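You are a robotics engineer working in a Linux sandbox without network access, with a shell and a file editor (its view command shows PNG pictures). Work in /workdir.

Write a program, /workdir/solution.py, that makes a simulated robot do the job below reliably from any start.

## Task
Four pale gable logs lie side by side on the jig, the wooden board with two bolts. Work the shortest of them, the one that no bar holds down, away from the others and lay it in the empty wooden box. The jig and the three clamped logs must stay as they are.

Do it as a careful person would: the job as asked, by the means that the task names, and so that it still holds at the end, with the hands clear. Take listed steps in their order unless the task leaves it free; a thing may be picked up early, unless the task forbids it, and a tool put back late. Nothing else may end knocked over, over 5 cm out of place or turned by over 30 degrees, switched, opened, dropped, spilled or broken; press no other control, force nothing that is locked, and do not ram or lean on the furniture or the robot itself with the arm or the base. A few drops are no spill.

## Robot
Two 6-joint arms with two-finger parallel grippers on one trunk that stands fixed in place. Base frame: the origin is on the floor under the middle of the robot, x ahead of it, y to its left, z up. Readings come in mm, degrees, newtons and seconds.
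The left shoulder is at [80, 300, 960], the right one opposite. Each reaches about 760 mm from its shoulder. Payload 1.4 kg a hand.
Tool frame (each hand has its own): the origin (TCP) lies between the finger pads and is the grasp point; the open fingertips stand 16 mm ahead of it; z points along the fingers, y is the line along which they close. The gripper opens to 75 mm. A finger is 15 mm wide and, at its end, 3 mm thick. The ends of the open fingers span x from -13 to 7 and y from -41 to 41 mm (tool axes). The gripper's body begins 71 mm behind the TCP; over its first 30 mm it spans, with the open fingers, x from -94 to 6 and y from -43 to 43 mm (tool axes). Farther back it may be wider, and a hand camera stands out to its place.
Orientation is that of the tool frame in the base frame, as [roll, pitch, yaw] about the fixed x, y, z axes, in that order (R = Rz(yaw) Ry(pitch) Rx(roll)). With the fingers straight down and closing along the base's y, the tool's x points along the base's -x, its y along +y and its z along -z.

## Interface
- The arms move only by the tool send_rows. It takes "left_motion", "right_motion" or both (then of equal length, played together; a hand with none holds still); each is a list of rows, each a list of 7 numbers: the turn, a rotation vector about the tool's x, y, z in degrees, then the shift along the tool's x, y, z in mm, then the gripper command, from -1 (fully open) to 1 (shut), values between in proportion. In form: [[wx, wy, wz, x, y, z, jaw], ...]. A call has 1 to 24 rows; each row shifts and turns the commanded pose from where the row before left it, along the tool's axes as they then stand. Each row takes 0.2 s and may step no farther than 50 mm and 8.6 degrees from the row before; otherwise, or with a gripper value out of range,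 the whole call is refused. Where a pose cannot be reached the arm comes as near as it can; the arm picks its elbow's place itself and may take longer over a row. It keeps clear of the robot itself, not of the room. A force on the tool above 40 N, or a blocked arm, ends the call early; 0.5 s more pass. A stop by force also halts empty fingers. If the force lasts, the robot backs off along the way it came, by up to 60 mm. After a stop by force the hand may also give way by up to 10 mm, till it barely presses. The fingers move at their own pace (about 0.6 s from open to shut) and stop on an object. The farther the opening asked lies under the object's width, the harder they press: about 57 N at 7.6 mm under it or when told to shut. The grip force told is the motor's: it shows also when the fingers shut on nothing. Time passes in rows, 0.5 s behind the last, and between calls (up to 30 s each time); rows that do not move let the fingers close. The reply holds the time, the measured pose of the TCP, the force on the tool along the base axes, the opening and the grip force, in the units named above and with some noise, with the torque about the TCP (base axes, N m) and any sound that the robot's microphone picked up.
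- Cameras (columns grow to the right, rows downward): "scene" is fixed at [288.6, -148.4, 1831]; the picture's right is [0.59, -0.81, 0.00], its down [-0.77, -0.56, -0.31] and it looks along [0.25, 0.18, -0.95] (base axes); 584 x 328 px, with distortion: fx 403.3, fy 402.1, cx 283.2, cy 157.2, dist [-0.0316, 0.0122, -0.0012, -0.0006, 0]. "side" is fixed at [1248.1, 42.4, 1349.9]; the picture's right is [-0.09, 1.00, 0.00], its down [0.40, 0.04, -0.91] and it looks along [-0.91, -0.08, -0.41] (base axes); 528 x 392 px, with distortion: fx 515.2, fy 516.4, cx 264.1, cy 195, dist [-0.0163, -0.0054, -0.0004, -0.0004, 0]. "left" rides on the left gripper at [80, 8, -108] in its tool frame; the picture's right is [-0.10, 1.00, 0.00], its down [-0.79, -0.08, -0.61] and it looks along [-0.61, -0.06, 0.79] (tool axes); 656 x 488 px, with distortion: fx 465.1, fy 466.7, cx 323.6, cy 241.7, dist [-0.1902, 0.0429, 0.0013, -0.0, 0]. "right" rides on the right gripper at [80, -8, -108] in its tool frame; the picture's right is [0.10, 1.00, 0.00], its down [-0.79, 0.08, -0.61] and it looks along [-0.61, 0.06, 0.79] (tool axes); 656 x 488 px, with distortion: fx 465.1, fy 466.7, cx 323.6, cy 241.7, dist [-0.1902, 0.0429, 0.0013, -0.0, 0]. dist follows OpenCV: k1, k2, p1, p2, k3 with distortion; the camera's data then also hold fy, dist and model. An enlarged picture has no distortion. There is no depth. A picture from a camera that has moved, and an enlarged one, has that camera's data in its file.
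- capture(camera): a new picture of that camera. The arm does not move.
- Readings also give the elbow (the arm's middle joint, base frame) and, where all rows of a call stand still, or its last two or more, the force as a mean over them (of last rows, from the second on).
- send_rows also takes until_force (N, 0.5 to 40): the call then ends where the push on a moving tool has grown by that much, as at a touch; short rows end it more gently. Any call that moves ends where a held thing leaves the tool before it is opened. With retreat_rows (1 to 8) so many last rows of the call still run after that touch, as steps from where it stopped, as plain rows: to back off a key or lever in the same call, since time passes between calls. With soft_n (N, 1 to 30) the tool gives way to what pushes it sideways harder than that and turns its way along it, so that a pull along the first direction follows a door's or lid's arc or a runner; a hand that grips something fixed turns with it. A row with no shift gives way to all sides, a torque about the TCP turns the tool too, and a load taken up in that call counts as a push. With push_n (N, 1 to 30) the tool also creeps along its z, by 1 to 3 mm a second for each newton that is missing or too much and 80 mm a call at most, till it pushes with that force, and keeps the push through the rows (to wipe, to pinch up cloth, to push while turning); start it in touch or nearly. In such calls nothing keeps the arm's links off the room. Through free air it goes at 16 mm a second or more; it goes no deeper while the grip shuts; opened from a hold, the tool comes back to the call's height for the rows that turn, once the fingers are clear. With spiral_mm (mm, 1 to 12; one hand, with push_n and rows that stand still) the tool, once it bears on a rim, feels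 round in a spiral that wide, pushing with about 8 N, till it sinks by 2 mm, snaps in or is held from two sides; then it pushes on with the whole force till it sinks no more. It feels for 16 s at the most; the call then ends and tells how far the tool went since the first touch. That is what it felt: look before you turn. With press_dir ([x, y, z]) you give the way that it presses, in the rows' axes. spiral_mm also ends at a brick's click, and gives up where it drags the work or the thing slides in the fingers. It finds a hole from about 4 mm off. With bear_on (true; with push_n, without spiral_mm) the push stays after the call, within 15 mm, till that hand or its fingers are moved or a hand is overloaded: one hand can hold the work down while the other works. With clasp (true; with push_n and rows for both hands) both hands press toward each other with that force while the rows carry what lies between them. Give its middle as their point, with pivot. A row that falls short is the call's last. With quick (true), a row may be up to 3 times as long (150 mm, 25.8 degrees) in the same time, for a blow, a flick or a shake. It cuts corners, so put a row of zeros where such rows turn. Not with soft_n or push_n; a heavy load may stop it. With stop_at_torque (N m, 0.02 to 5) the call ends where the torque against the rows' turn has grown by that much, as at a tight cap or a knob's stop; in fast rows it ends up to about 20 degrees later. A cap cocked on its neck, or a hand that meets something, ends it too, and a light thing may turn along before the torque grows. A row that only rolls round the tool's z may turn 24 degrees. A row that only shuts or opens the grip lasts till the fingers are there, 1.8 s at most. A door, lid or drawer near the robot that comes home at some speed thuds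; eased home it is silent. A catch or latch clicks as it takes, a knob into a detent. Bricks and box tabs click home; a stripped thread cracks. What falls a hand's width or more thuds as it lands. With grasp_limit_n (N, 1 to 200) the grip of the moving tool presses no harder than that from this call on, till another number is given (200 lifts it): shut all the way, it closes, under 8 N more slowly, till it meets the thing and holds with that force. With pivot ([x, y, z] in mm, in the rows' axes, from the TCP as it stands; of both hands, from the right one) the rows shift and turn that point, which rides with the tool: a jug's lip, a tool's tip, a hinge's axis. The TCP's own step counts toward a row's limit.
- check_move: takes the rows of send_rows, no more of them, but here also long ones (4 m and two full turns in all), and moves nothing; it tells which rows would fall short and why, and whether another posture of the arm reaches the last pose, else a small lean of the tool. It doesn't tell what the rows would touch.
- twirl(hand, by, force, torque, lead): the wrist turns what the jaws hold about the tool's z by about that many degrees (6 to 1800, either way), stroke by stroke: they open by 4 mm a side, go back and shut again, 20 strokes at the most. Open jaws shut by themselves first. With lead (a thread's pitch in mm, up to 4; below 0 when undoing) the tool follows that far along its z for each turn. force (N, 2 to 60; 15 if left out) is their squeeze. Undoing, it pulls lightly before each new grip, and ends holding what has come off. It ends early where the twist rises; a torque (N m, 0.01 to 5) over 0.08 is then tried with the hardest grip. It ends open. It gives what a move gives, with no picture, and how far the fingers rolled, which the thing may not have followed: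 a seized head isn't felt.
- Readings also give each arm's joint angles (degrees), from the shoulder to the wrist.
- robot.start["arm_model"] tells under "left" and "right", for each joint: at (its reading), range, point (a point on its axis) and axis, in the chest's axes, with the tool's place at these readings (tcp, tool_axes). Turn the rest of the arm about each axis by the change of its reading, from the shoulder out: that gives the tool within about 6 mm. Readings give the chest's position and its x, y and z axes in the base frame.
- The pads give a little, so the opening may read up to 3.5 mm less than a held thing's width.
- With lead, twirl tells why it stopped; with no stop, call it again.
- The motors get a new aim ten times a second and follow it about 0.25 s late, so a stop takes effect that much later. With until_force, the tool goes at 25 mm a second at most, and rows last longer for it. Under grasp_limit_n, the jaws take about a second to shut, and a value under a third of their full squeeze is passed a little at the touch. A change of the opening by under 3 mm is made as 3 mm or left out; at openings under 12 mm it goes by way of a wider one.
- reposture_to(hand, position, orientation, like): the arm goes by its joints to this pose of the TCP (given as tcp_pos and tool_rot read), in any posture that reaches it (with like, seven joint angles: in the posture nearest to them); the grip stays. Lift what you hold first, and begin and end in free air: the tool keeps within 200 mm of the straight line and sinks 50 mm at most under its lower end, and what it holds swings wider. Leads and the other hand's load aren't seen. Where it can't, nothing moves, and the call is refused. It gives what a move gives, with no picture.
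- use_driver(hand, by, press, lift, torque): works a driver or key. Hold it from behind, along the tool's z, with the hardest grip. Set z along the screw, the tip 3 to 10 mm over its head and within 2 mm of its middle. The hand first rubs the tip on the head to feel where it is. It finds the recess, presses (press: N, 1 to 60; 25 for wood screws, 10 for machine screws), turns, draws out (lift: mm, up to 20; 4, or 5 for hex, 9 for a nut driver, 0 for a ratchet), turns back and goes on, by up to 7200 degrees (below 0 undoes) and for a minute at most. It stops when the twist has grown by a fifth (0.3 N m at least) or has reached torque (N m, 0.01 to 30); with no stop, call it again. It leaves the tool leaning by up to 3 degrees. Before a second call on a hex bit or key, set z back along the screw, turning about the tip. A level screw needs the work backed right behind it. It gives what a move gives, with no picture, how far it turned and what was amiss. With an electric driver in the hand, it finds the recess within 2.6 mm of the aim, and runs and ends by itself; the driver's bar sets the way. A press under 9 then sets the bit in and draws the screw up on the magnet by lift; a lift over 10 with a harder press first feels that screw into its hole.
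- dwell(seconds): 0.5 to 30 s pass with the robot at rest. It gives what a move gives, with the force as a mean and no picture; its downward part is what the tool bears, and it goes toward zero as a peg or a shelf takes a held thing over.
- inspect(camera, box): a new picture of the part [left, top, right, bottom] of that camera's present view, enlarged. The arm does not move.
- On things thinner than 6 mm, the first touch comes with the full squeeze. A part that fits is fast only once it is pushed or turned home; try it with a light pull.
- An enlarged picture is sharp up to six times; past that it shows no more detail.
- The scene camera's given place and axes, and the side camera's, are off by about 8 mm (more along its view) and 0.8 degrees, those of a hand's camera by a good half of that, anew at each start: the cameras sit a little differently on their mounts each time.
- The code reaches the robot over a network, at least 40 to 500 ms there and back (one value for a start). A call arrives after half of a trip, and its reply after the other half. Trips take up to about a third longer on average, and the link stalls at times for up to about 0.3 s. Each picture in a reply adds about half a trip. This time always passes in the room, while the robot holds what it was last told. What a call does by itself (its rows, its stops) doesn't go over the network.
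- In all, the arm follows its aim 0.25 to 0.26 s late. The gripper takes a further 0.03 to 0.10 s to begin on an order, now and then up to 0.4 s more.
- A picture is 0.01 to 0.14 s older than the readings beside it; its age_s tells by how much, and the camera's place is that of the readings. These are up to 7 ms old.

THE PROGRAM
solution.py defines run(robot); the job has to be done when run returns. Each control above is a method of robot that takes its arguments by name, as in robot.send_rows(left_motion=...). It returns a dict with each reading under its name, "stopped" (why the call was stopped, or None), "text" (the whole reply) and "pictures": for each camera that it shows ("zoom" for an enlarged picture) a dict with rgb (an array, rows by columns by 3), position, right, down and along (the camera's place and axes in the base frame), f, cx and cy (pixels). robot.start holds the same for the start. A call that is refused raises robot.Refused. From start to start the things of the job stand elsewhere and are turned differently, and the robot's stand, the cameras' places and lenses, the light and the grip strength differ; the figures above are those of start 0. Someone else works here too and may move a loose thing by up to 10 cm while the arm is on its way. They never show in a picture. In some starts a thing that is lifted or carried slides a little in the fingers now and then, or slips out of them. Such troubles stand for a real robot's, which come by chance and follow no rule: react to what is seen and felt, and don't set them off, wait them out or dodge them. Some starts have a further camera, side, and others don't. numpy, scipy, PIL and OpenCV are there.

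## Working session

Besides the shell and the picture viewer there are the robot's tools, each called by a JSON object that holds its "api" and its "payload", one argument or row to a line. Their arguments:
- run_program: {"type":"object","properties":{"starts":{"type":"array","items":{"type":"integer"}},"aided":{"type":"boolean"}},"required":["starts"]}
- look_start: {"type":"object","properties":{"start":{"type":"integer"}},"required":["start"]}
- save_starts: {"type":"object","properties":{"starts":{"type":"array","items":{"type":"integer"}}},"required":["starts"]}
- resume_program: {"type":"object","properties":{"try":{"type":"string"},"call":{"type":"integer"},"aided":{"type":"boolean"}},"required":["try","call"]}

Start 0 reads:
time_s: 0.0
left_tcp_pos: [397.5, 302.8, 885.1]
left_tool_rot: [179.7, 0.2, 180.0]
left_force: [-0.3, 0.5, 0.7]
left_moment: [0.01, -0.02, 0.0]
left_width: 75.0
left_grasp_force: 0.0
left_joint angles: [-0.3, 26.6, 0.0, 93.3, 59.8, 90.3, -0.2]
left_elbow: [197.9, 301.0, 1196.0]
right_tcp_pos: [397.4, -299.4, 884.5]
right_tool_rot: [-179.6, 0.1, -179.4]
right_force: [0.4, 0.4, 0.2]
right_moment: [0.02, 0.0, -0.02]
right_width: 75.0
right_grasp_force: 0.0
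right_joint angles: [0.3, 26.8, 0.0, 93.3, 59.8, 90.4, -0.2]
right_elbow: [198.9, -298.9, 1195.9]
chest position: [-0.1, -0.0, 960.0]
chest axes: [[1.0, 0.0, 0.0], [0.0, 1.0, 0.0], [0.0, 0.0, 1.0]]
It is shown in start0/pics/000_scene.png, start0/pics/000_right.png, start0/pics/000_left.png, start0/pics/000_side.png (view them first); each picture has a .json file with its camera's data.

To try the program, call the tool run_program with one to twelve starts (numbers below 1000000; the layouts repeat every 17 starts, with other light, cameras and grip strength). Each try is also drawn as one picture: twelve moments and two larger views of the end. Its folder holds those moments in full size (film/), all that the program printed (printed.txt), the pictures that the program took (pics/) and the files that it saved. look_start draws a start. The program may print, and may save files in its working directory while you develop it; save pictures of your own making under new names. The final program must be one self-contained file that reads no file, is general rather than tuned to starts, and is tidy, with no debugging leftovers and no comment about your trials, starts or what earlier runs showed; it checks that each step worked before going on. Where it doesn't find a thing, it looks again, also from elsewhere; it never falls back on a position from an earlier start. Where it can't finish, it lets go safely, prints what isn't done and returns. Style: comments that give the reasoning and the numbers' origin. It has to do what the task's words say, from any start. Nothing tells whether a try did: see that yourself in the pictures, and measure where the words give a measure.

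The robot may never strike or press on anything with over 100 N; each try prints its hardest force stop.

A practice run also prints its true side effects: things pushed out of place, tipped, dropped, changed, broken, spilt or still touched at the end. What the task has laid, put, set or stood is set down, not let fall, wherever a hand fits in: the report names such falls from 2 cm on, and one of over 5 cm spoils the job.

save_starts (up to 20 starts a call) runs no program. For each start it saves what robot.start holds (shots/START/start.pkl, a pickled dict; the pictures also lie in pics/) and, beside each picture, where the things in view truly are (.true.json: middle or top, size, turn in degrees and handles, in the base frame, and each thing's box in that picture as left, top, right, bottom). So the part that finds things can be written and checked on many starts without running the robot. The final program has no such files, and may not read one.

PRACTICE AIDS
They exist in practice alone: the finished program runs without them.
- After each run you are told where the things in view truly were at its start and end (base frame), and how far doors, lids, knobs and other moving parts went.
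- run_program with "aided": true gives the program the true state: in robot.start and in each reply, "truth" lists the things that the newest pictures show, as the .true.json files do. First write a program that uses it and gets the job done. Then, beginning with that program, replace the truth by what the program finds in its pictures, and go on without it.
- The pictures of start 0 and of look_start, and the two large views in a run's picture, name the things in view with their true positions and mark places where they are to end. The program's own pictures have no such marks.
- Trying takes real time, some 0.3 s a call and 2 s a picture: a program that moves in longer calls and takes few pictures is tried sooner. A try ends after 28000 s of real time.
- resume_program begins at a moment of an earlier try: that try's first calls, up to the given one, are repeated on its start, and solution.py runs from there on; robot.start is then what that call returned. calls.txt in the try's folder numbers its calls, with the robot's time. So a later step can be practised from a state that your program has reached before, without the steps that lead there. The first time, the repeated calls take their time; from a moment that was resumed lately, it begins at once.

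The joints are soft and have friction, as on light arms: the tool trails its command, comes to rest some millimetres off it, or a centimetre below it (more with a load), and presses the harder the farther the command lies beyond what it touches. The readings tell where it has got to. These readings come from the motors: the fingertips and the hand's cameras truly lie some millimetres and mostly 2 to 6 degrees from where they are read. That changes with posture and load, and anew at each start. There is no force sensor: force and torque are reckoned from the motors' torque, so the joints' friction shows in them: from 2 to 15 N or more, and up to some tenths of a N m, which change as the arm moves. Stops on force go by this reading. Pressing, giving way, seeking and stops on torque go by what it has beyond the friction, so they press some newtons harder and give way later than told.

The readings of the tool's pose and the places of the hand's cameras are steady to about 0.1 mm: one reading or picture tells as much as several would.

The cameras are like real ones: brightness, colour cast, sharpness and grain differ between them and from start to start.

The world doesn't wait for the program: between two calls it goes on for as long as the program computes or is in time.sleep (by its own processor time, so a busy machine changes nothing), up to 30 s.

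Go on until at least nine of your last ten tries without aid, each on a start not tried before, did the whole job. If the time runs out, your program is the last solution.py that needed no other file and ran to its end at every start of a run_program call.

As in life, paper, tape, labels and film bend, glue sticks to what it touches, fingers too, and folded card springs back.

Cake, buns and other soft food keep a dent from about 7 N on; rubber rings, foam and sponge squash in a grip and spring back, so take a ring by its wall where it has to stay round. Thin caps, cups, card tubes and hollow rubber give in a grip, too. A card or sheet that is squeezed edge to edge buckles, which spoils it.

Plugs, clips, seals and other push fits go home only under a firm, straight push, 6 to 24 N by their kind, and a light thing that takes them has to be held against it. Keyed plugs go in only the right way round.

```bash
cd /workdir; ls -laR . | head -50; cat start0/pics/*.json
```

```text
.:
total 16
drwxr-xr-x  4 agent agent 4096 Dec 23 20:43 .
drwxr-xr-x 22 root  root  4096 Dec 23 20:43 ..
drwxr-xr-x  2 agent agent 4096 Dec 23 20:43 pics
drwxr-xr-x  3 agent agent 4096 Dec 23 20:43 start0

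./pics:
total 8
drwxr-xr-x 2 agent agent 4096 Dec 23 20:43 .
drwxr-xr-x 4 agent agent 4096 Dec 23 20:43 ..

./start0:
total 12
drwxr-xr-x 3 agent agent 4096 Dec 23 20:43 .
drwxr-xr-x 4 agent agent 4096 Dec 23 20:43 ..
drwxr-xr-x 2 agent agent 4096 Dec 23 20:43 pics

./start0/pics:
total 1332
drwxr-xr-x 2 agent agent   4096 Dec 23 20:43 .
drwxr-xr-x 3 agent agent   4096 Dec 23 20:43 ..
-rw-r--r-- 1 agent agent    271 Jan  1  1970 000_left.json
-rw-r--r-- 1 agent agent 433521 Jan  1  1970 000_left.png
-rw-r--r-- 1 agent agent    272 Jan  1  1970 000_right.json
-rw-r--r-- 1 agent agent 332767 Jan  1  1970 000_right.png
-rw-r--r-- 1 agent agent    277 Jan  1  1970 000_scene.json
-rw-r--r-- 1 agent agent 291774 Jan  1  1970 000_scene.png
-rw-r--r-- 1 agent agent    277 Jan  1  1970 000_side.json
-rw-r--r-- 1 agent agent 273835 Jan  1  1970 000_side.png
{"position": [317.0, 308.8, 992.5], "right": [0.0947, 0.9955, 0.0055], "down": [0.7849, -0.0781, 0.6148], "along": [0.6124, -0.0539, -0.7887], "f": 465.1, "cx": 323.6, "cy": 241.7, "fy": 466.7, "dist": [-0.1902, 0.0429, 0.0013, -0.0, 0], "model": "radial", "age_s": 0.02}{"position": [317.1, -307.2, 993.4], "right": [-0.1089, 0.994, -0.0068], "down": [0.7854, 0.0903, 0.6123], "along": [0.6092, 0.0613, -0.7906], "f": 465.1, "cx": 323.6, "cy": 241.7, "fy": 466.7, "dist": [-0.1902, 0.0429, 0.0013, -0.0, 0], "model": "radial", "age_s": 0.035}{"position": [288.6, -148.4, 1831.0], "right": [0.5867, -0.8098, 0.0], "down": [-0.7706, -0.5583, -0.3074], "along": [0.2489, 0.1803, -0.9516], "f": 403.3, "cx": 283.2, "cy": 157.2, "fy": 402.1, "dist": [-0.0316, 0.0122, -0.0012, -0.0006, 0], "model": "radial", "age_s": 0.113}{"position": [1248.1, 42.4, 1349.9], "right": [-0.0867, 0.9962, 0.0], "down": [0.4046, 0.0352, -0.9138], "along": [-0.9104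, -0.0792, -0.4061], "f": 515.2, "cx": 264.1, "cy": 195.0, "fy": 516.4, "dist": [-0.0163, -0.0054, -0.0004, -0.0004, 0], "model": "radial", "age_s": 0.105}
```

View /workdir/start0/pics/000_scene.png

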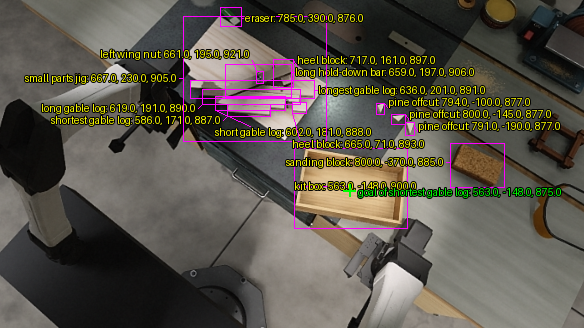

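View /workdir/start0/pics/000_right.png

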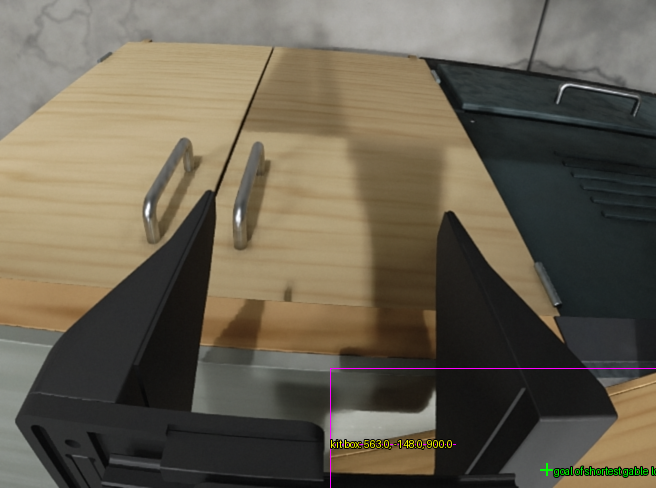

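View /workdir/start0/pics/000_left.png

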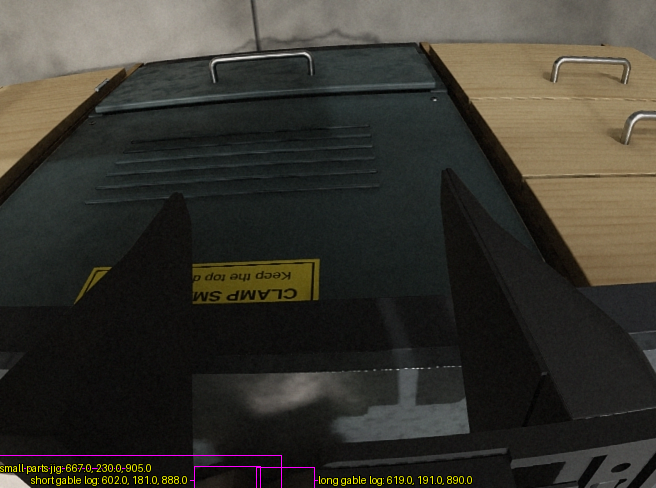

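View /workdir/start0/pics/000_side.png

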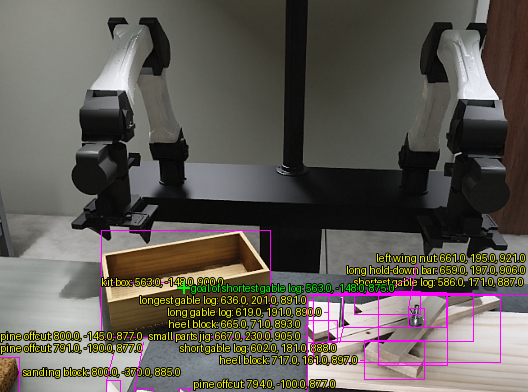

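{"api": "save_starts", "payload": {
  "starts": [0,1,2,3,4,5,6,7,8,9,10,11,12,13,14,15,16]
}}

```text
shots/0: start.pkl, pics/000_scene.true.json, pics/000_right.true.json, pics/000_left.true.json, pics/000_side.true.json
shots/1: start.pkl, pics/000_scene.true.json, pics/000_right.true.json, pics/000_left.true.json, pics/000_side.true.json
shots/2: start.pkl, pics/000_scene.true.json, pics/000_right.true.json, pics/000_left.true.json, pics/000_side.true.json
shots/3: start.pkl, pics/000_scene.true.json, pics/000_right.true.json, pics/000_left.true.json, pics/000_side.true.json
shots/4: start.pkl, pics/000_scene.true.json, pics/000_right.true.json, pics/000_left.true.json, pics/000_side.true.json
shots/5: start.pkl, pics/000_scene.true.json, pics/000_right.true.json, pics/000_left.true.json, pics/000_side.true.json
shots/6: start.pkl, pics/000_scene.true.json, pics/000_right.true.json, pics/000_left.true.json, pics/000_side.true.json
shots/7: start.pkl, pics/000_scene.true.json, pics/000_right.true.json, pics/000_left.true.json, pics/000_side.true.json
shots/8: start.pkl, pics/000_scene.true.json, pics/000_right.true.json, pics/000_left.true.json, pics/000_side.true.json
shots/9: start.pkl, pics/000_scene.true.json, pics/000_right.true.json, pics/000_left.true.json, pics/000_side.true.json
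shots/10: start.pkl, pics/000_scene.true.json, pics/000_right.true.json, pics/000_left.true.json, pics/000_side.true.json
shots/11: start.pkl, pics/000_scene.true.json, pics/000_right.true.json, pics/000_left.true.json, pics/000_side.true.json
shots/12: start.pkl, pics/000_scene.true.json, pics/000_right.true.json, pics/000_left.true.json, pics/000_side.true.json
shots/13: start.pkl, pics/000_scene.true.json, pics/000_right.true.json, pics/000_left.true.json, pics/000_side.true.json
shots/14: start.pkl, pics/000_scene.true.json, pics/000_right.true.json, pics/000_left.true.json, pics/000_side.true.json
shots/15: start.pkl, pics/000_scene.true.json, pics/000_right.true.json, pics/000_left.true.json, pics/000_side.true.json
shots/16: start.pkl, pics/000_scene.true.json, pics/000_right.true.json, pics/000_left.true.json, pics/000_side.true.json
```

```bash
cd /workdir; ls -R shots | head -40; nproc; free -g; python3 -c "import cv2,scipy,numpy,sys; print(cv2.__version__,scipy.__version__,numpy.__version__,sys.version)"; pip list 2>/dev/null
```

```text
shots:
0
1
10
11
12
13
14
15
16
2
3
4
5
6
7
8
9

shots/0:
pics
start.pkl

shots/0/pics:
000_left.json
000_left.png
000_left.true.json
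000_right.json
000_right.png
000_right.true.json
000_scene.json
000_scene.png
000_scene.true.json
000_side.json
000_side.png
000_side.true.json

shots/1:
pics
start.pkl
2
               total        used        free      shared  buff/cache   available
Mem:               3           0           3           0           0           3
Swap:              0           0           0
4.12.0 1.16.1 2.3.5 3.13.15 (main, Aug  5 2026, 12:25:43) [GCC 15.3.0]
```

```bash
cd /workdir; cat shots/0/pics/000_scene.true.json; echo; python3 -c "
import pickle,pprint
d=pickle.load(open('shots/0/start.pkl','rb'))
for k,v in d.items():
    if k=='pictures':
        for c,p in v.items(): print(c,{a:(b if a!='rgb' else b.shape) for a,b in p.items()})
    else: print(k); pprint.pprint(v,width=200,compact=True)
"; ls shots/*/pics/*side.png
```

```text
{"time_s": 0.0, "things": [{"name": "shortest gable log", "centre": [586.0, 171.0, 887.0], "size": [107.0, 19.0, 14.0], "yaw": -60.0, "tilt": 5, "foot_top_z": [877.0, 897.0], "box": [227, 104, 270, 116]}, {"name": "kit box", "top": [563.0, -148.0, 875.0], "size": [222.0, 122.0], "yaw": 116.0}, {"name": "kit box", "centre": [563.0, -148.0, 900.0], "size": [240.0, 140.0, 60.0], "yaw": 116.0, "tilt": 0, "foot_top_z": [870.0, 930.0], "box": [294, 148, 407, 228]}, {"name": "short gable log", "centre": [602.0, 181.0, 888.0], "size": [177.0, 19.0, 14.0], "yaw": -60.0, "tilt": 5, "foot_top_z": [877.0, 900.0], "box": [215, 96, 285, 110]}, {"name": "long gable log", "centre": [619.0, 191.0, 890.0], "size": [248.0, 19.0, 14.0], "yaw": -60.0, "tilt": 5, "foot_top_z": [877.0, 903.0], "box": [202, 89, 300, 104]}, {"name": "longest gable log", "centre": [636.0, 201.0, 891.0], "size": [318.0, 19.0, 14.0], "yaw": -60.0, "tilt": 4, "foot_top_z": [877.0, 905.0], "box":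 [190, 80, 314, 98]}, {"name": "long hold-down bar", "centre": [659.0, 197.0, 906.0], "size": [172.0, 27.0, 12.0], "yaw": -33.0, "tilt": 4, "foot_top_z": [894.0, 918.0], "box": [225, 64, 291, 97]}, {"name": "small parts jig", "centre": [667.0, 230.0, 905.0], "size": [356.0, 185.0, 72.0], "yaw": -90.0, "tilt": 5, "foot_top_z": [862.0, 947.0], "box": [183, 16, 326, 141]}, {"name": "left wing nut", "centre": [661.0, 195.0, 921.0], "size": [19.0, 26.0, 16.0], "yaw": -90.0, "tilt": 4, "foot_top_z": [912.0, 930.0], "box": [256, 71, 263, 83]}, {"name": "heel block", "centre": [717.0, 161.0, 897.0], "size": [70.0, 24.0, 14.0], "yaw": -120.0, "tilt": 5, "foot_top_z": [888.0, 907.0], "box": [273, 59, 293, 87]}, {"name": "heel block", "centre": [665.0, 71.0, 893.0], "size": [36.0, 21.0, 14.0], "yaw": -60.0, "tilt": 5, "foot_top_z": [885.0, 902.0], "box": [292, 102, 306, 113]}, {"name": "eraser", "centre": [785.0, 390.0, 876.0], "size": [62.0, 22.0, 12.0], "yaw": -102.0, "tilt": 0, "foot_top_z": [870.0, 882.0], "box": [220, 7, 241, 26]}, {"name": "sanding block", "centre": [800.0, -370.0, 885.0], "size": [110.0, 62.0, 30.0], "yaw": -82.0, "tilt": 0, "foot_top_z": [870.0, 900.0], "box": [450, 143, 504, 187]}, {"name": "pine offcut", "centre": [791.0, -190.0, 877.0], "size": [30.0, 20.0, 14.0], "yaw": -133.0, "tilt": 0, "foot_top_z": [870.0, 884.0], "box": [405, 122, 414, 135]}, {"name": "pine offcut", "centre": [800.0, -145.0, 877.0], "size": [26.0, 20.0, 14.0], "yaw": -9.0, "tilt": 0, "foot_top_z": [870.0, 884.0], "box": [391, 114, 405, 124]}, {"name": "pine offcut", "centre": [794.0, -100.0, 877.0], "size": [22.0, 20.0, 14.0], "yaw": -125.0, "tilt": 0, "foot_top_z": [870.0, 884.0], "box": [376, 103, 384, 114]}]}
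stopped
None
text
('time_s: 0.0\n'
 'left_tcp_pos: [397.5, 302.8, 885.1]\n'
 'left_tool_rot: [179.7, 0.2, 180.0]\n'
 'left_force: [-0.3, 0.5, 0.7]\n'
 'left_moment: [0.01, -0.02, 0.0]\n'
 'left_width: 75.0\n'
 'left_grasp_force: 0.0\n'
 'left_joint angles: [-0.3, 26.6, 0.0, 93.3, 59.8, 90.3, -0.2]\n'
 'left_elbow: [197.9, 301.0, 1196.0]\n'
 'right_tcp_pos: [397.4, -299.4, 884.5]\n'
 'right_tool_rot: [-179.6, 0.1, -179.4]\n'
 'right_force: [0.4, 0.4, 0.2]\n'
 'right_moment: [0.02, 0.0, -0.02]\n'
 'right_width: 75.0\n'
 'right_grasp_force: 0.0\n'
 'right_joint angles: [0.3, 26.8, 0.0, 93.3, 59.8, 90.4, -0.2]\n'
 'right_elbow: [198.9, -298.9, 1195.9]\n'
 'chest position: [-0.1, -0.0, 960.0]\n'
 'chest axes: [[1.0, 0.0, 0.0], [0.0, 1.0, 0.0], [0.0, 0.0, 1.0]]')
time_s
0.0
left_tcp_pos
[397.5, 302.8, 885.1]
left_tool_rot
[179.7, 0.2, 180.0]
left_force
[-0.3, 0.5, 0.7]
left_moment
[0.01, -0.02, 0.0]
left_width
75.0
left_grasp_force
0.0
left_joint angles
[-0.3, 26.6, 0.0, 93.3, 59.8, 90.3, -0.2]
left_elbow
[197.9, 301.0, 1196.0]
right_tcp_pos
[397.4, -299.4, 884.5]
right_tool_rot
[-179.6, 0.1, -179.4]
right_force
[0.4, 0.4, 0.2]
right_moment
[0.02, 0.0, -0.02]
right_width
75.0
right_grasp_force
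0.0
right_joint angles
[0.3, 26.8, 0.0, 93.3, 59.8, 90.4, -0.2]
right_elbow
[198.9, -298.9, 1195.9]
chest position
[-0.1, -0.0, 960.0]
chest axes
[[1.0, 0.0, 0.0], [0.0, 1.0, 0.0], [0.0, 0.0, 1.0]]
scene {'position': array([ 288.6, -148.4, 1831. ]), 'right': array([ 0.5867, -0.8098,  0.    ]), 'down': array([-0.7706, -0.5583, -0.3074]), 'along': array([ 0.2489,  0.1803, -0.9516]), 'f': 403.3, 'cx': 283.2, 'cy': 157.2, 'fy': 402.1, 'dist': array([-0.0316,  0.0122, -0.0012, -0.0006,  0.    ]), 'model': 'radial', 'age_s': 0.113, 'rgb': (328, 584, 3)}
right {'position': array([ 317.1, -307.2,  993.4]), 'right': array([-0.1089,  0.994 , -0.0068]), 'down': array([0.7854, 0.0903, 0.6123]), 'along': array([ 0.6092,  0.0613, -0.7906]), 'f': 465.1, 'cx': 323.6, 'cy': 241.7, 'fy': 466.7, 'dist': array([-0.1902,  0.0429,  0.0013, -0.    ,  0.    ]), 'model': 'radial', 'age_s': 0.035, 'rgb': (488, 656, 3)}
left {'position': array([317. , 308.8, 992.5]), 'right': array([0.0947, 0.9955, 0.0055]), 'down': array([ 0.7849, -0.0781,  0.6148]), 'along': array([ 0.6124, -0.0539, -0.7887]), 'f': 465.1, 'cx': 323.6, 'cy': 241.7, 'fy': 466.7, 'dist': array([-0.1902,  0.0429,  0.0013, -0.    ,  0.    ]), 'model': 'radial', 'age_s': 0.02, 'rgb': (488, 656, 3)}
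side {'position': array([1248.1,   42.4, 1349.9]), 'right': array([-0.0867,  0.9962,  0.    ]), 'down': array([ 0.4046,  0.0352, -0.9138]), 'along': array([-0.9104, -0.0792, -0.4061]), 'f': 515.2, 'cx': 264.1, 'cy': 195.0, 'fy': 516.4, 'dist': array([-0.0163, -0.0054, -0.0004, -0.0004,  0.    ]), 'model': 'radial', 'age_s': 0.105, 'rgb': (392, 528, 3)}
arm_model
{'left': {'at': [-0.29, 26.63, 0.0, 93.32, 59.83, 90.3, -0.24],
          'axis': [[0.0, 0.0, -1.0], [-0.0051, 1.0, 0.0], [0.0, 0.0, 0.0], [-0.0051, 1.0, 0.0], [-0.0051, 1.0, 0.0], [1.0, 0.0051, 0.0039], [-0.0039, -0.0053, 1.0]],
          'point': [[60.0, 300.0, -40.9], [80.0, 300.1, 0.0], [80.0, 300.1, 0.0], [198.3, 300.7, 236.0], [440.6, 301.9, 165.7], [480.4, 302.1, 91.8], [441.0, 302.1, 56.4]],
          'range': [[-148.0, 173.0], [-88.0, 118.0], [0.0, 0.0], [2.0, 175.0], [-88.0, 88.0], [2.0, 178.0], [-118.0, 118.0]],
          'slides': [False, False, False, False, False, False, False],
          'tcp': [397.5, 302.8, -74.8],
          'tool_axes': [[-1.0, -0.0008, -0.0039], [-0.0009, 1.0, 0.0053], [0.0039, 0.0053, -1.0]]},
 'right': {'at': [0.32, 26.82, 0.0, 93.29, 59.84, 90.39, -0.25],
           'axis': [[0.0, 0.0, 1.0], [-0.0055, 1.0, 0.0], [0.0, 0.0, 0.0], [-0.0055, 1.0, 0.0], [-0.0055, 1.0, 0.0], [-1.0, -0.0055, -0.0009], [0.001, -0.0068, -1.0]],
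           'point': [[60.0, -300.0, -40.9], [80.0, -299.9, 0.0], [80.0, -299.9, 0.0], [199.1, -299.2, 235.6], [441.1, -297.9, 164.6], [480.7, -297.7, 90.7], [441.2, -298.1, 55.3]],
           'range': [[-148.0, 173.0], [-88.0, 118.0], [0.0, 0.0], [2.0, 175.0], [-88.0, 88.0], [2.0, 178.0], [-118.0, 118.0]],
           'slides': [False, False, False, False, False, False, False],
           'tcp': [397.4, -299.5, -75.7],
           'tool_axes': [[-1.0, -0.0098, -0.0009], [-0.0098, 0.9999, -0.0068], [0.001, -0.0068, -1.0]]}}
shots/0/pics/000_side.png
shots/1/pics/000_side.png
shots/10/pics/000_side.png
shots/11/pics/000_side.png
shots/12/pics/000_side.png
shots/13/pics/000_side.png
shots/14/pics/000_side.png
shots/15/pics/000_side.png
shots/16/pics/000_side.png
shots/2/pics/000_side.png
shots/3/pics/000_side.png
shots/4/pics/000_side.png
shots/5/pics/000_side.png
shots/6/pics/000_side.png
shots/7/pics/000_side.png
shots/8/pics/000_side.png
shots/9/pics/000_side.png
```

```bash
cd /workdir; mkdir -p dev; cat > dev/mont.py <<'E'
import sys,cv2,numpy as np
def mont(ims,cols,out,labels=None):
    h=max(i.shape[0] for i in ims); w=max(i.shape[1] for i in ims)
    rows=(len(ims)+cols-1)//cols
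    M=np.zeros((rows*h,cols*w,3),np.uint8)
    for k,i in enumerate(ims):
        r,c=divmod(k,cols)
        M[r*h:r*h+i.shape[0],c*w:c*w+i.shape[1]]=i
        if labels: cv2.putText(M,str(labels[k]),(c*w+5,r*h+20),0,0.6,(0,255,255),2)
    cv2.imwrite(out,M)
if __name__=='__main__':
    out=sys.argv[1]; cols=int(sys.argv[2]); sc=float(sys.argv[3])
    fs=sys.argv[4:]
    mont([cv2.resize(cv2.imread(f),None,fx=sc,fy=sc,interpolation=cv2.INTER_AREA if sc<1 else cv2.INTER_CUBIC) for f in fs],cols,out,[f.replace('/pics','').replace('shots/','')[-28:] for f in fs])
E
python3 dev/mont.py dev/m1.png 3 1 shots/{0..8}/pics/000_scene.png;python3 dev/mont.py dev/m2.png 3 1 shots/{9..16}/pics/000_scene.png
```

```text
(no output)
```

View /workdir/dev/m1.png

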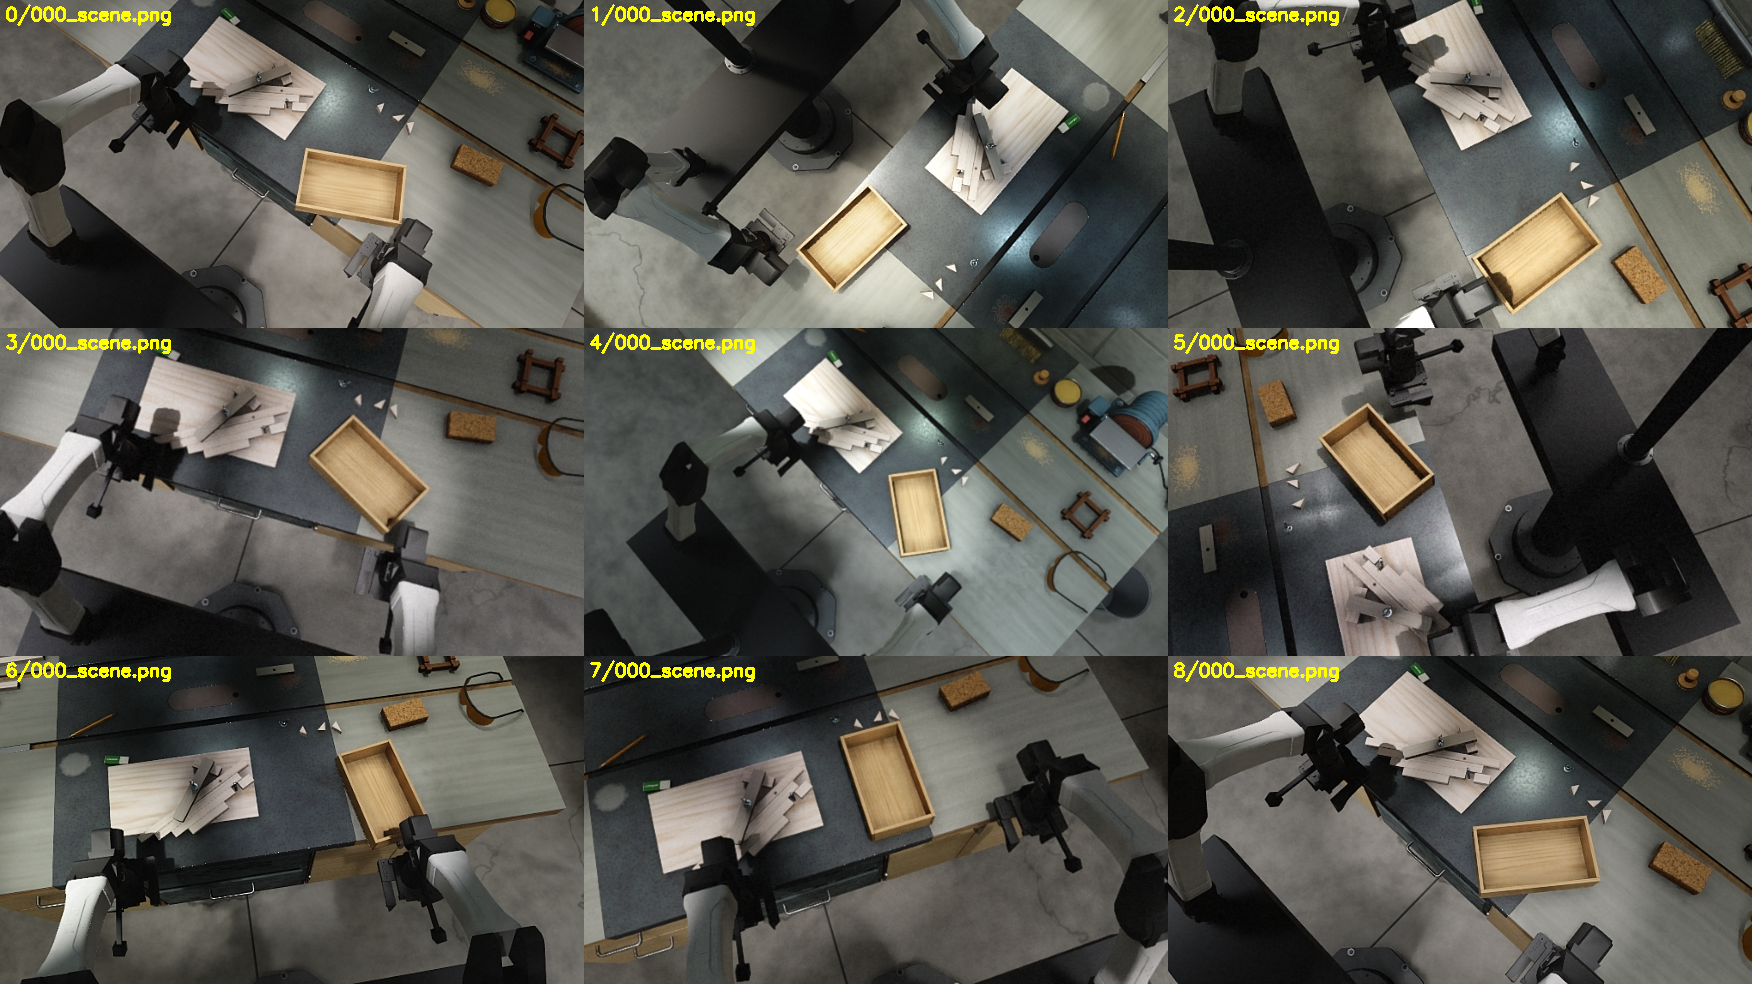

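View /workdir/dev/m2.png

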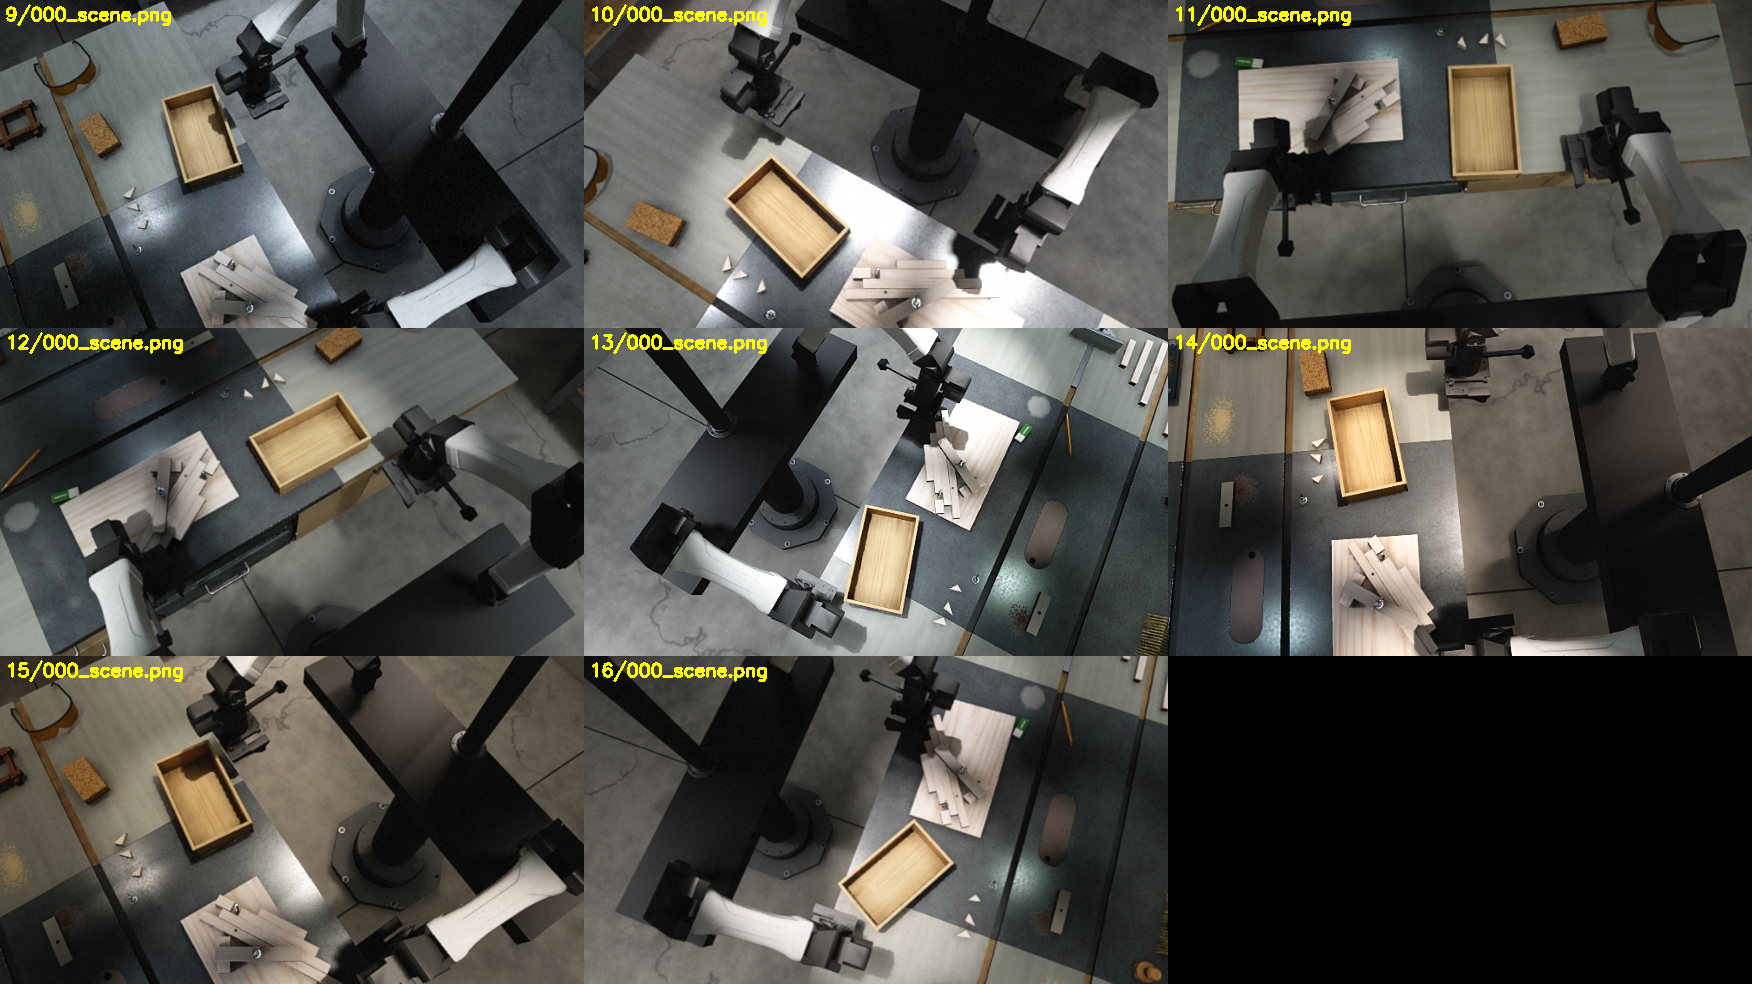

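```bash
cd /workdir; python3 -c "
import json,pickle,numpy as np
for s in range(17):
    T={}
    for c in ['scene','side','left','right']:
        for t in json.load(open(f'shots/{s}/pics/000_{c}.true.json'))['things']:
            if 'centre' in t: T.setdefault(t['name'],t)
    d=pickle.load(open(f'shots/{s}/start.pkl','rb'))
    print(s,d['left_tcp_pos'],d['right_tcp_pos'],d['chest position'],d['chest axes'][0], d['pictures']['scene']['position'], d['pictures']['side']['position'])
    for n in ['shortest gable log','short gable log','small parts jig','kit box','long hold-down bar']:
        t=T.get(n)
        if t: print('   ',n,t['centre'],t['size'],t['yaw'],t['tilt'],t['foot_top_z'])
    print('   ',[k for k in T if k not in ['shortest gable log','short gable log','small parts jig','kit box','long hold-down bar']])
"; python3 dev/mont.py dev/m1.png 3 1 shots/{0..8}/pics/000_side.png
```

```text
0 [397.5, 302.8, 885.1] [397.4, -299.4, 884.5] [-0.1, -0.0, 960.0] [1.0, 0.0, 0.0] [ 288.6 -148.4 1831. ] [1248.1   42.4 1349.9]
    shortest gable log [586.0, 171.0, 887.0] [107.0, 19.0, 14.0] -60.0 5 [877.0, 897.0]
    short gable log [602.0, 181.0, 888.0] [177.0, 19.0, 14.0] -60.0 5 [877.0, 900.0]
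    small parts jig [667.0, 230.0, 905.0] [356.0, 185.0, 72.0] -90.0 5 [862.0, 947.0]
    kit box [563.0, -148.0, 900.0] [240.0, 140.0, 60.0] 116.0 0 [870.0, 930.0]
    long hold-down bar [659.0, 197.0, 906.0] [172.0, 27.0, 12.0] -33.0 4 [894.0, 918.0]
    ['long gable log', 'longest gable log', 'left wing nut', 'heel block', 'eraser', 'sanding block', 'pine offcut']
1 [399.2, 299.9, 884.7] [306.1, -300.3, 884.6] [0.1, 0.0, 959.9] [1.0, 0.0, 0.0] [ 477.1  -40.7 1854.7] [1180.  -190.5 1189.6]
    shortest gable log [536.0, 221.0, 887.0] [107.0, 19.0, 14.0] -60.0 5 [877.0, 897.0]
    short gable log [552.0, 231.0, 888.0] [177.0, 19.0, 14.0] -60.0 5 [877.0, 900.0]
    small parts jig [617.0, 280.0, 905.0] [356.0, 185.0, 72.0] -90.0 5 [862.0, 947.0]
    kit box [501.0, -151.0, 900.0] [240.0, 140.0, 60.0] 84.0 0 [870.0, 930.0]
    long hold-down bar [609.0, 247.0, 906.0] [172.0, 27.0, 12.0] -33.0 4 [894.0, 918.0]
    ['long gable log', 'longest gable log', 'left wing nut', 'heel block', 'eraser', 'sanding block']
2 [398.2, 303.0, 884.0] [305.0, -299.2, 883.9] [0.1, -0.1, 960.2] [1.0, 0.0, 0.0] [ 379.2 -245.2 1886.7] [1124.4 -527.5 1363. ]
    shortest gable log [536.0, 121.0, 887.0] [107.0, 19.0, 14.0] -60.0 5 [877.0, 897.0]
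    short gable log [552.0, 131.0, 888.0] [177.0, 19.0, 14.0] -60.0 5 [877.0, 900.0]
    small parts jig [617.0, 180.0, 905.0] [356.0, 185.0, 72.0] -90.0 5 [862.0, 947.0]
    kit box [567.0, -278.0, 900.0] [240.0, 140.0, 60.0] 10.0 0 [870.0, 930.0]
    long hold-down bar [609.0, 147.0, 906.0] [172.0, 27.0, 12.0] -33.0 4 [894.0, 918.0]
    ['long gable log', 'longest gable log', 'left wing nut', 'heel block', 'eraser', 'pine offcut']
3 [397.1, 302.4, 885.1] [305.7, -300.0, 884.1] [-0.1, -0.2, 959.9] [1.0, 0.0, 0.0] [ 285.3  -80.7 1884.4] [1085.5  523.9 1320. ]
    shortest gable log [536.0, 121.0, 887.0] [107.0, 19.0, 14.0] -60.0 5 [877.0, 897.0]
    short gable log [552.0, 131.0, 888.0] [177.0, 19.0, 14.0] -60.0 5 [877.0, 900.0]
    small parts jig [617.0, 180.0, 905.0] [356.0, 185.0, 72.0] -90.0 5 [862.0, 947.0]
    kit box [563.0, -208.0, 900.0] [240.0, 140.0, 60.0] -120.0 0 [870.0, 930.0]
    long hold-down bar [609.0, 147.0, 906.0] [172.0, 27.0, 12.0] -33.0 4 [894.0, 918.0]
    ['long gable log', 'longest gable log', 'left wing nut', 'heel block', 'eraser', 'pine offcut']
4 [398.2, 300.4, 885.7] [396.3, -302.7, 884.7] [-0.1, -0.1, 960.0] [1.0, 0.0, 0.0] [ 342.5 -171.3 2190.6] [1109.   504.9 1325.4]
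    shortest gable log [586.0, 221.0, 887.0] [107.0, 19.0, 14.0] -60.0 5 [877.0, 897.0]
    short gable log [602.0, 231.0, 888.0] [177.0, 19.0, 14.0] -60.0 5 [877.0, 900.0]
    small parts jig [667.0, 280.0, 905.0] [356.0, 185.0, 72.0] -90.0 5 [862.0, 947.0]
    kit box [614.0, -109.0, 900.0] [240.0, 140.0, 60.0] -125.0 0 [870.0, 930.0]
    long hold-down bar [659.0, 247.0, 906.0] [172.0, 27.0, 12.0] -33.0 4 [894.0, 918.0]
    ['long gable log', 'longest gable log', 'left wing nut', 'heel block', 'sanding block', 'eraser', 'pine offcut']
5 [398.5, 299.4, 884.5] [396.6, -302.4, 884.3] [-0.1, -0.1, 959.9] [1.0, 0.0, 0.0] [ 528.1  311.6 1795.4] [1261.2  -65.7 1191. ]
    shortest gable log [536.0, 171.0, 887.0] [107.0, 19.0, 14.0] -60.0 5 [877.0, 897.0]
    short gable log [552.0, 181.0, 888.0] [177.0, 19.0, 14.0] -60.0 5 [877.0, 900.0]
    small parts jig [617.0, 230.0, 905.0] [356.0, 185.0, 72.0] -90.0 5 [862.0, 947.0]
    kit box [552.0, -136.0, 900.0] [240.0, 140.0, 60.0] -66.0 0 [870.0, 930.0]
    long hold-down bar [609.0, 197.0, 906.0] [172.0, 27.0, 12.0] -33.0 4 [894.0, 918.0]
    ['long gable log', 'longest gable log', 'left wing nut', 'heel block', 'sanding block', 'pine offcut', 'left cupboard door']
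6 [400.5, 299.8, 888.6] [308.1, -300.3, 884.6] [-0.2, 0.1, 960.1] [1.0, 0.0, 0.0] [ 2.0320e+02 -4.0000e-01  1.8716e+03] [1211.8  438.3 1220.6]
    shortest gable log [586.0, 121.0, 887.0] [107.0, 19.0, 14.0] -60.0 5 [877.0, 897.0]
    short gable log [602.0, 131.0, 888.0] [177.0, 19.0, 14.0] -60.0 5 [877.0, 900.0]
    small parts jig [667.0, 180.0, 905.0] [356.0, 185.0, 72.0] -90.0 5 [862.0, 947.0]
    kit box [580.0, -299.0, 900.0] [240.0, 140.0, 60.0] -170.0 0 [870.0, 930.0]
    long hold-down bar [659.0, 147.0, 906.0] [172.0, 27.0, 12.0] -33.0 4 [894.0, 918.0]
    ['long gable log', 'longest gable log', 'left wing nut', 'heel block', 'eraser']
7 [399.1, 297.6, 885.3] [399.0, -303.9, 884.5] [0.1, -0.0, 959.9] [1.0, 0.0, 0.0] [ 252.5   94.4 1810.7] [1249.7  308.2 1301.9]
    shortest gable log [586.0, 221.0, 887.0] [107.0, 19.0, 14.0] -60.0 5 [877.0, 897.0]
    short gable log [602.0, 231.0, 888.0] [177.0, 19.0, 14.0] -60.0 5 [877.0, 900.0]
    small parts jig [667.0, 280.0, 905.0] [356.0, 185.0, 72.0] -90.0 5 [862.0, 947.0]
    kit box [628.0, -59.0, 900.0] [240.0, 140.0, 60.0] -1.0 0 [870.0, 930.0]
    long hold-down bar [659.0, 247.0, 906.0] [172.0, 27.0, 12.0] -33.0 4 [894.0, 918.0]
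    ['long gable log', 'longest gable log', 'left wing nut', 'heel block', 'sanding block', 'eraser', 'pine offcut']
8 [397.5, 298.8, 884.5] [393.7, -297.5, 884.3] [-0.3, -0.1, 960.0] [1.0, 0.0, 0.0] [ 314.7 -173.2 1817.8] [ 735.5 -768.3 1215.2]
    shortest gable log [586.0, 171.0, 887.0] [107.0, 19.0, 14.0] -60.0 5 [877.0, 897.0]
    short gable log [602.0, 181.0, 888.0] [177.0, 19.0, 14.0] -60.0 5 [877.0, 900.0]
    small parts jig [667.0, 230.0, 905.0] [356.0, 185.0, 72.0] -90.0 5 [862.0, 947.0]
    kit box [602.0, -129.0, 900.0] [240.0, 140.0, 60.0] -41.0 0 [870.0, 930.0]
    long hold-down bar [659.0, 197.0, 906.0] [172.0, 27.0, 12.0] -33.0 4 [894.0, 918.0]
    ['long gable log', 'longest gable log', 'left wing nut', 'heel block', 'eraser', 'sanding block', 'pine offcut']
9 [393.3, 296.9, 888.3] [305.7, -300.3, 884.1] [-0.0, 0.3, 960.1] [1.0, 0.0, 0.0] [ 574.9  225.8 1863.3] [1099.6  444.9 1307.6]
    shortest gable log [536.0, 121.0, 887.0] [107.0, 19.0, 14.0] -60.0 5 [877.0, 897.0]
    short gable log [552.0, 131.0, 888.0] [177.0, 19.0, 14.0] -60.0 5 [877.0, 900.0]
    small parts jig [617.0, 180.0, 905.0] [356.0, 185.0, 72.0] -90.0 5 [862.0, 947.0]
    kit box [522.0, -278.0, 900.0] [240.0, 140.0, 60.0] -100.0 0 [870.0, 930.0]
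    long hold-down bar [609.0, 147.0, 906.0] [172.0, 27.0, 12.0] -33.0 4 [894.0, 918.0]
    ['long gable log', 'longest gable log', 'left wing nut', 'heel block', 'pine offcut']
10 [398.0, 297.5, 885.8] [396.6, -300.8, 884.6] [-0.1, -0.1, 960.0] [1.0, 0.0, 0.0] [ 740.5  130.6 1827.2] [1237.6 -242.6 1370.9]
    shortest gable log [586.0, 171.0, 887.0] [107.0, 19.0, 14.0] -60.0 5 [877.0, 897.0]
    short gable log [602.0, 181.0, 888.0] [177.0, 19.0, 14.0] -60.0 5 [877.0, 900.0]
    small parts jig [667.0, 230.0, 905.0] [356.0, 185.0, 72.0] -90.0 5 [862.0, 947.0]
    kit box [641.0, -127.0, 900.0] [240.0, 140.0, 60.0] 77.0 0 [870.0, 930.0]
    long hold-down bar [659.0, 197.0, 906.0] [172.0, 27.0, 12.0] -33.0 4 [894.0, 918.0]
    ['long gable log', 'longest gable log', 'left wing nut', 'heel block', 'sanding block', 'pine offcut']
11 [396.6, 302.0, 885.8] [397.8, -300.2, 884.8] [0.1, -0.0, 960.1] [1.0, 0.0, 0.0] [ 272.6   28.8 1824.3] [1202.6  210.5 1293.5]
    shortest gable log [536.0, 221.0, 887.0] [107.0, 19.0, 14.0] -60.0 5 [877.0, 897.0]
    short gable log [552.0, 231.0, 888.0] [177.0, 19.0, 14.0] -60.0 5 [877.0, 900.0]
    small parts jig [617.0, 280.0, 905.0] [356.0, 185.0, 72.0] -90.0 5 [862.0, 947.0]
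    kit box [545.0, -73.0, 900.0] [240.0, 140.0, 60.0] 178.0 0 [870.0, 930.0]
    long hold-down bar [609.0, 247.0, 906.0] [172.0, 27.0, 12.0] -33.0 4 [894.0, 918.0]
    ['long gable log', 'longest gable log', 'left wing nut', 'heel block', 'sanding block', 'eraser', 'pine offcut', 'safety glasses']
12 [399.0, 303.5, 885.2] [306.8, -299.8, 884.7] [-0.1, 0.0, 960.1] [1.0, 0.0, 0.0] [ 223.8  123.1 1830.6] [1181.6  270.3 1294.6]
    shortest gable log [536.0, 171.0, 887.0] [107.0, 19.0, 14.0] -60.0 5 [877.0, 897.0]
    short gable log [552.0, 181.0, 888.0] [177.0, 19.0, 14.0] -60.0 5 [877.0, 900.0]
    small parts jig [617.0, 230.0, 905.0] [356.0, 185.0, 72.0] -90.0 5 [862.0, 947.0]
    kit box [547.0, -150.0, 900.0] [240.0, 140.0, 60.0] -92.0 0 [870.0, 930.0]
    long hold-down bar [609.0, 197.0, 906.0] [172.0, 27.0, 12.0] -33.0 4 [894.0, 918.0]
    ['long gable log', 'longest gable log', 'left wing nut', 'heel block', 'eraser', 'sanding block']
13 [398.4, 302.7, 885.8] [397.4, -301.7, 884.3] [0.2, -0.0, 959.9] [1.0, 0.0, 0.0] [ 545.  -222.1 1813.1] [1144.5  282.1 1345.4]
    shortest gable log [536.0, 171.0, 887.0] [107.0, 19.0, 14.0] -60.0 5 [877.0, 897.0]
    short gable log [552.0, 181.0, 888.0] [177.0, 19.0, 14.0] -60.0 5 [877.0, 900.0]
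    small parts jig [617.0, 230.0, 905.0] [356.0, 185.0, 72.0] -90.0 5 [862.0, 947.0]
    kit box [546.0, -120.0, 900.0] [240.0, 140.0, 60.0] 106.0 0 [870.0, 930.0]
    long hold-down bar [609.0, 197.0, 906.0] [172.0, 27.0, 12.0] -33.0 4 [894.0, 918.0]
    ['long gable log', 'longest gable log', 'left wing nut', 'heel block', 'eraser', 'sanding block', 'pine offcut']
14 [399.0, 301.4, 885.1] [394.1, -300.5, 884.0] [0.2, 0.1, 959.9] [1.0, 0.0, 0.0] [ 519.6  240.5 1851.3] [1338.2   46.2 1296.5]
    shortest gable log [586.0, 171.0, 887.0] [107.0, 19.0, 14.0] -60.0 5 [877.0, 897.0]
    short gable log [602.0, 181.0, 888.0] [177.0, 19.0, 14.0] -60.0 5 [877.0, 900.0]
    small parts jig [667.0, 230.0, 905.0] [356.0, 185.0, 72.0] -90.0 5 [862.0, 947.0]
    kit box [675.0, -161.0, 900.0] [240.0, 140.0, 60.0] 98.0 0 [870.0, 930.0]
    long hold-down bar [659.0, 197.0, 906.0] [172.0, 27.0, 12.0] -33.0 4 [894.0, 918.0]
    ['long gable log', 'longest gable log', 'left wing nut', 'heel block', 'sanding block', 'pine offcut']
15 [398.4, 298.1, 885.1] [397.2, -302.2, 884.1] [0.2, 0.1, 960.2] [1.0, 0.0, 0.0] [ 652.3  246.1 1834.7] [1175.8  444.  1212. ]
    shortest gable log [586.0, 121.0, 887.0] [107.0, 19.0, 14.0] -60.0 5 [877.0, 897.0]
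    short gable log [602.0, 131.0, 888.0] [177.0, 19.0, 14.0] -60.0 5 [877.0, 900.0]
    small parts jig [667.0, 180.0, 905.0] [356.0, 185.0, 72.0] -90.0 5 [862.0, 947.0]
    kit box [585.0, -218.0, 900.0] [240.0, 140.0, 60.0] -95.0 0 [870.0, 930.0]
    long hold-down bar [659.0, 147.0, 906.0] [172.0, 27.0, 12.0] -33.0 4 [894.0, 918.0]
    ['long gable log', 'longest gable log', 'left wing nut', 'heel block', 'pine offcut', 'sanding block']
16 [397.2, 299.6, 885.5] [398.1, -299.8, 884.5] [0.0, 0.0, 960.1] [1.0, 0.0, 0.0] [ 497.3 -205.1 1820.1] [1160.7  311.8 1279.5]
    shortest gable log [536.0, 171.0, 887.0] [107.0, 19.0, 14.0] -60.0 5 [877.0, 897.0]
    short gable log [552.0, 181.0, 888.0] [177.0, 19.0, 14.0] -60.0 5 [877.0, 900.0]
    small parts jig [617.0, 230.0, 905.0] [356.0, 185.0, 72.0] -90.0 5 [862.0, 947.0]
    kit box [541.0, -108.0, 900.0] [240.0, 140.0, 60.0] -119.0 0 [870.0, 930.0]
    long hold-down bar [609.0, 197.0, 906.0] [172.0, 27.0, 12.0] -33.0 4 [894.0, 918.0]
    ['long gable log', 'longest gable log', 'left wing nut', 'heel block', 'eraser', 'pine offcut', 'left cupboard door']
```

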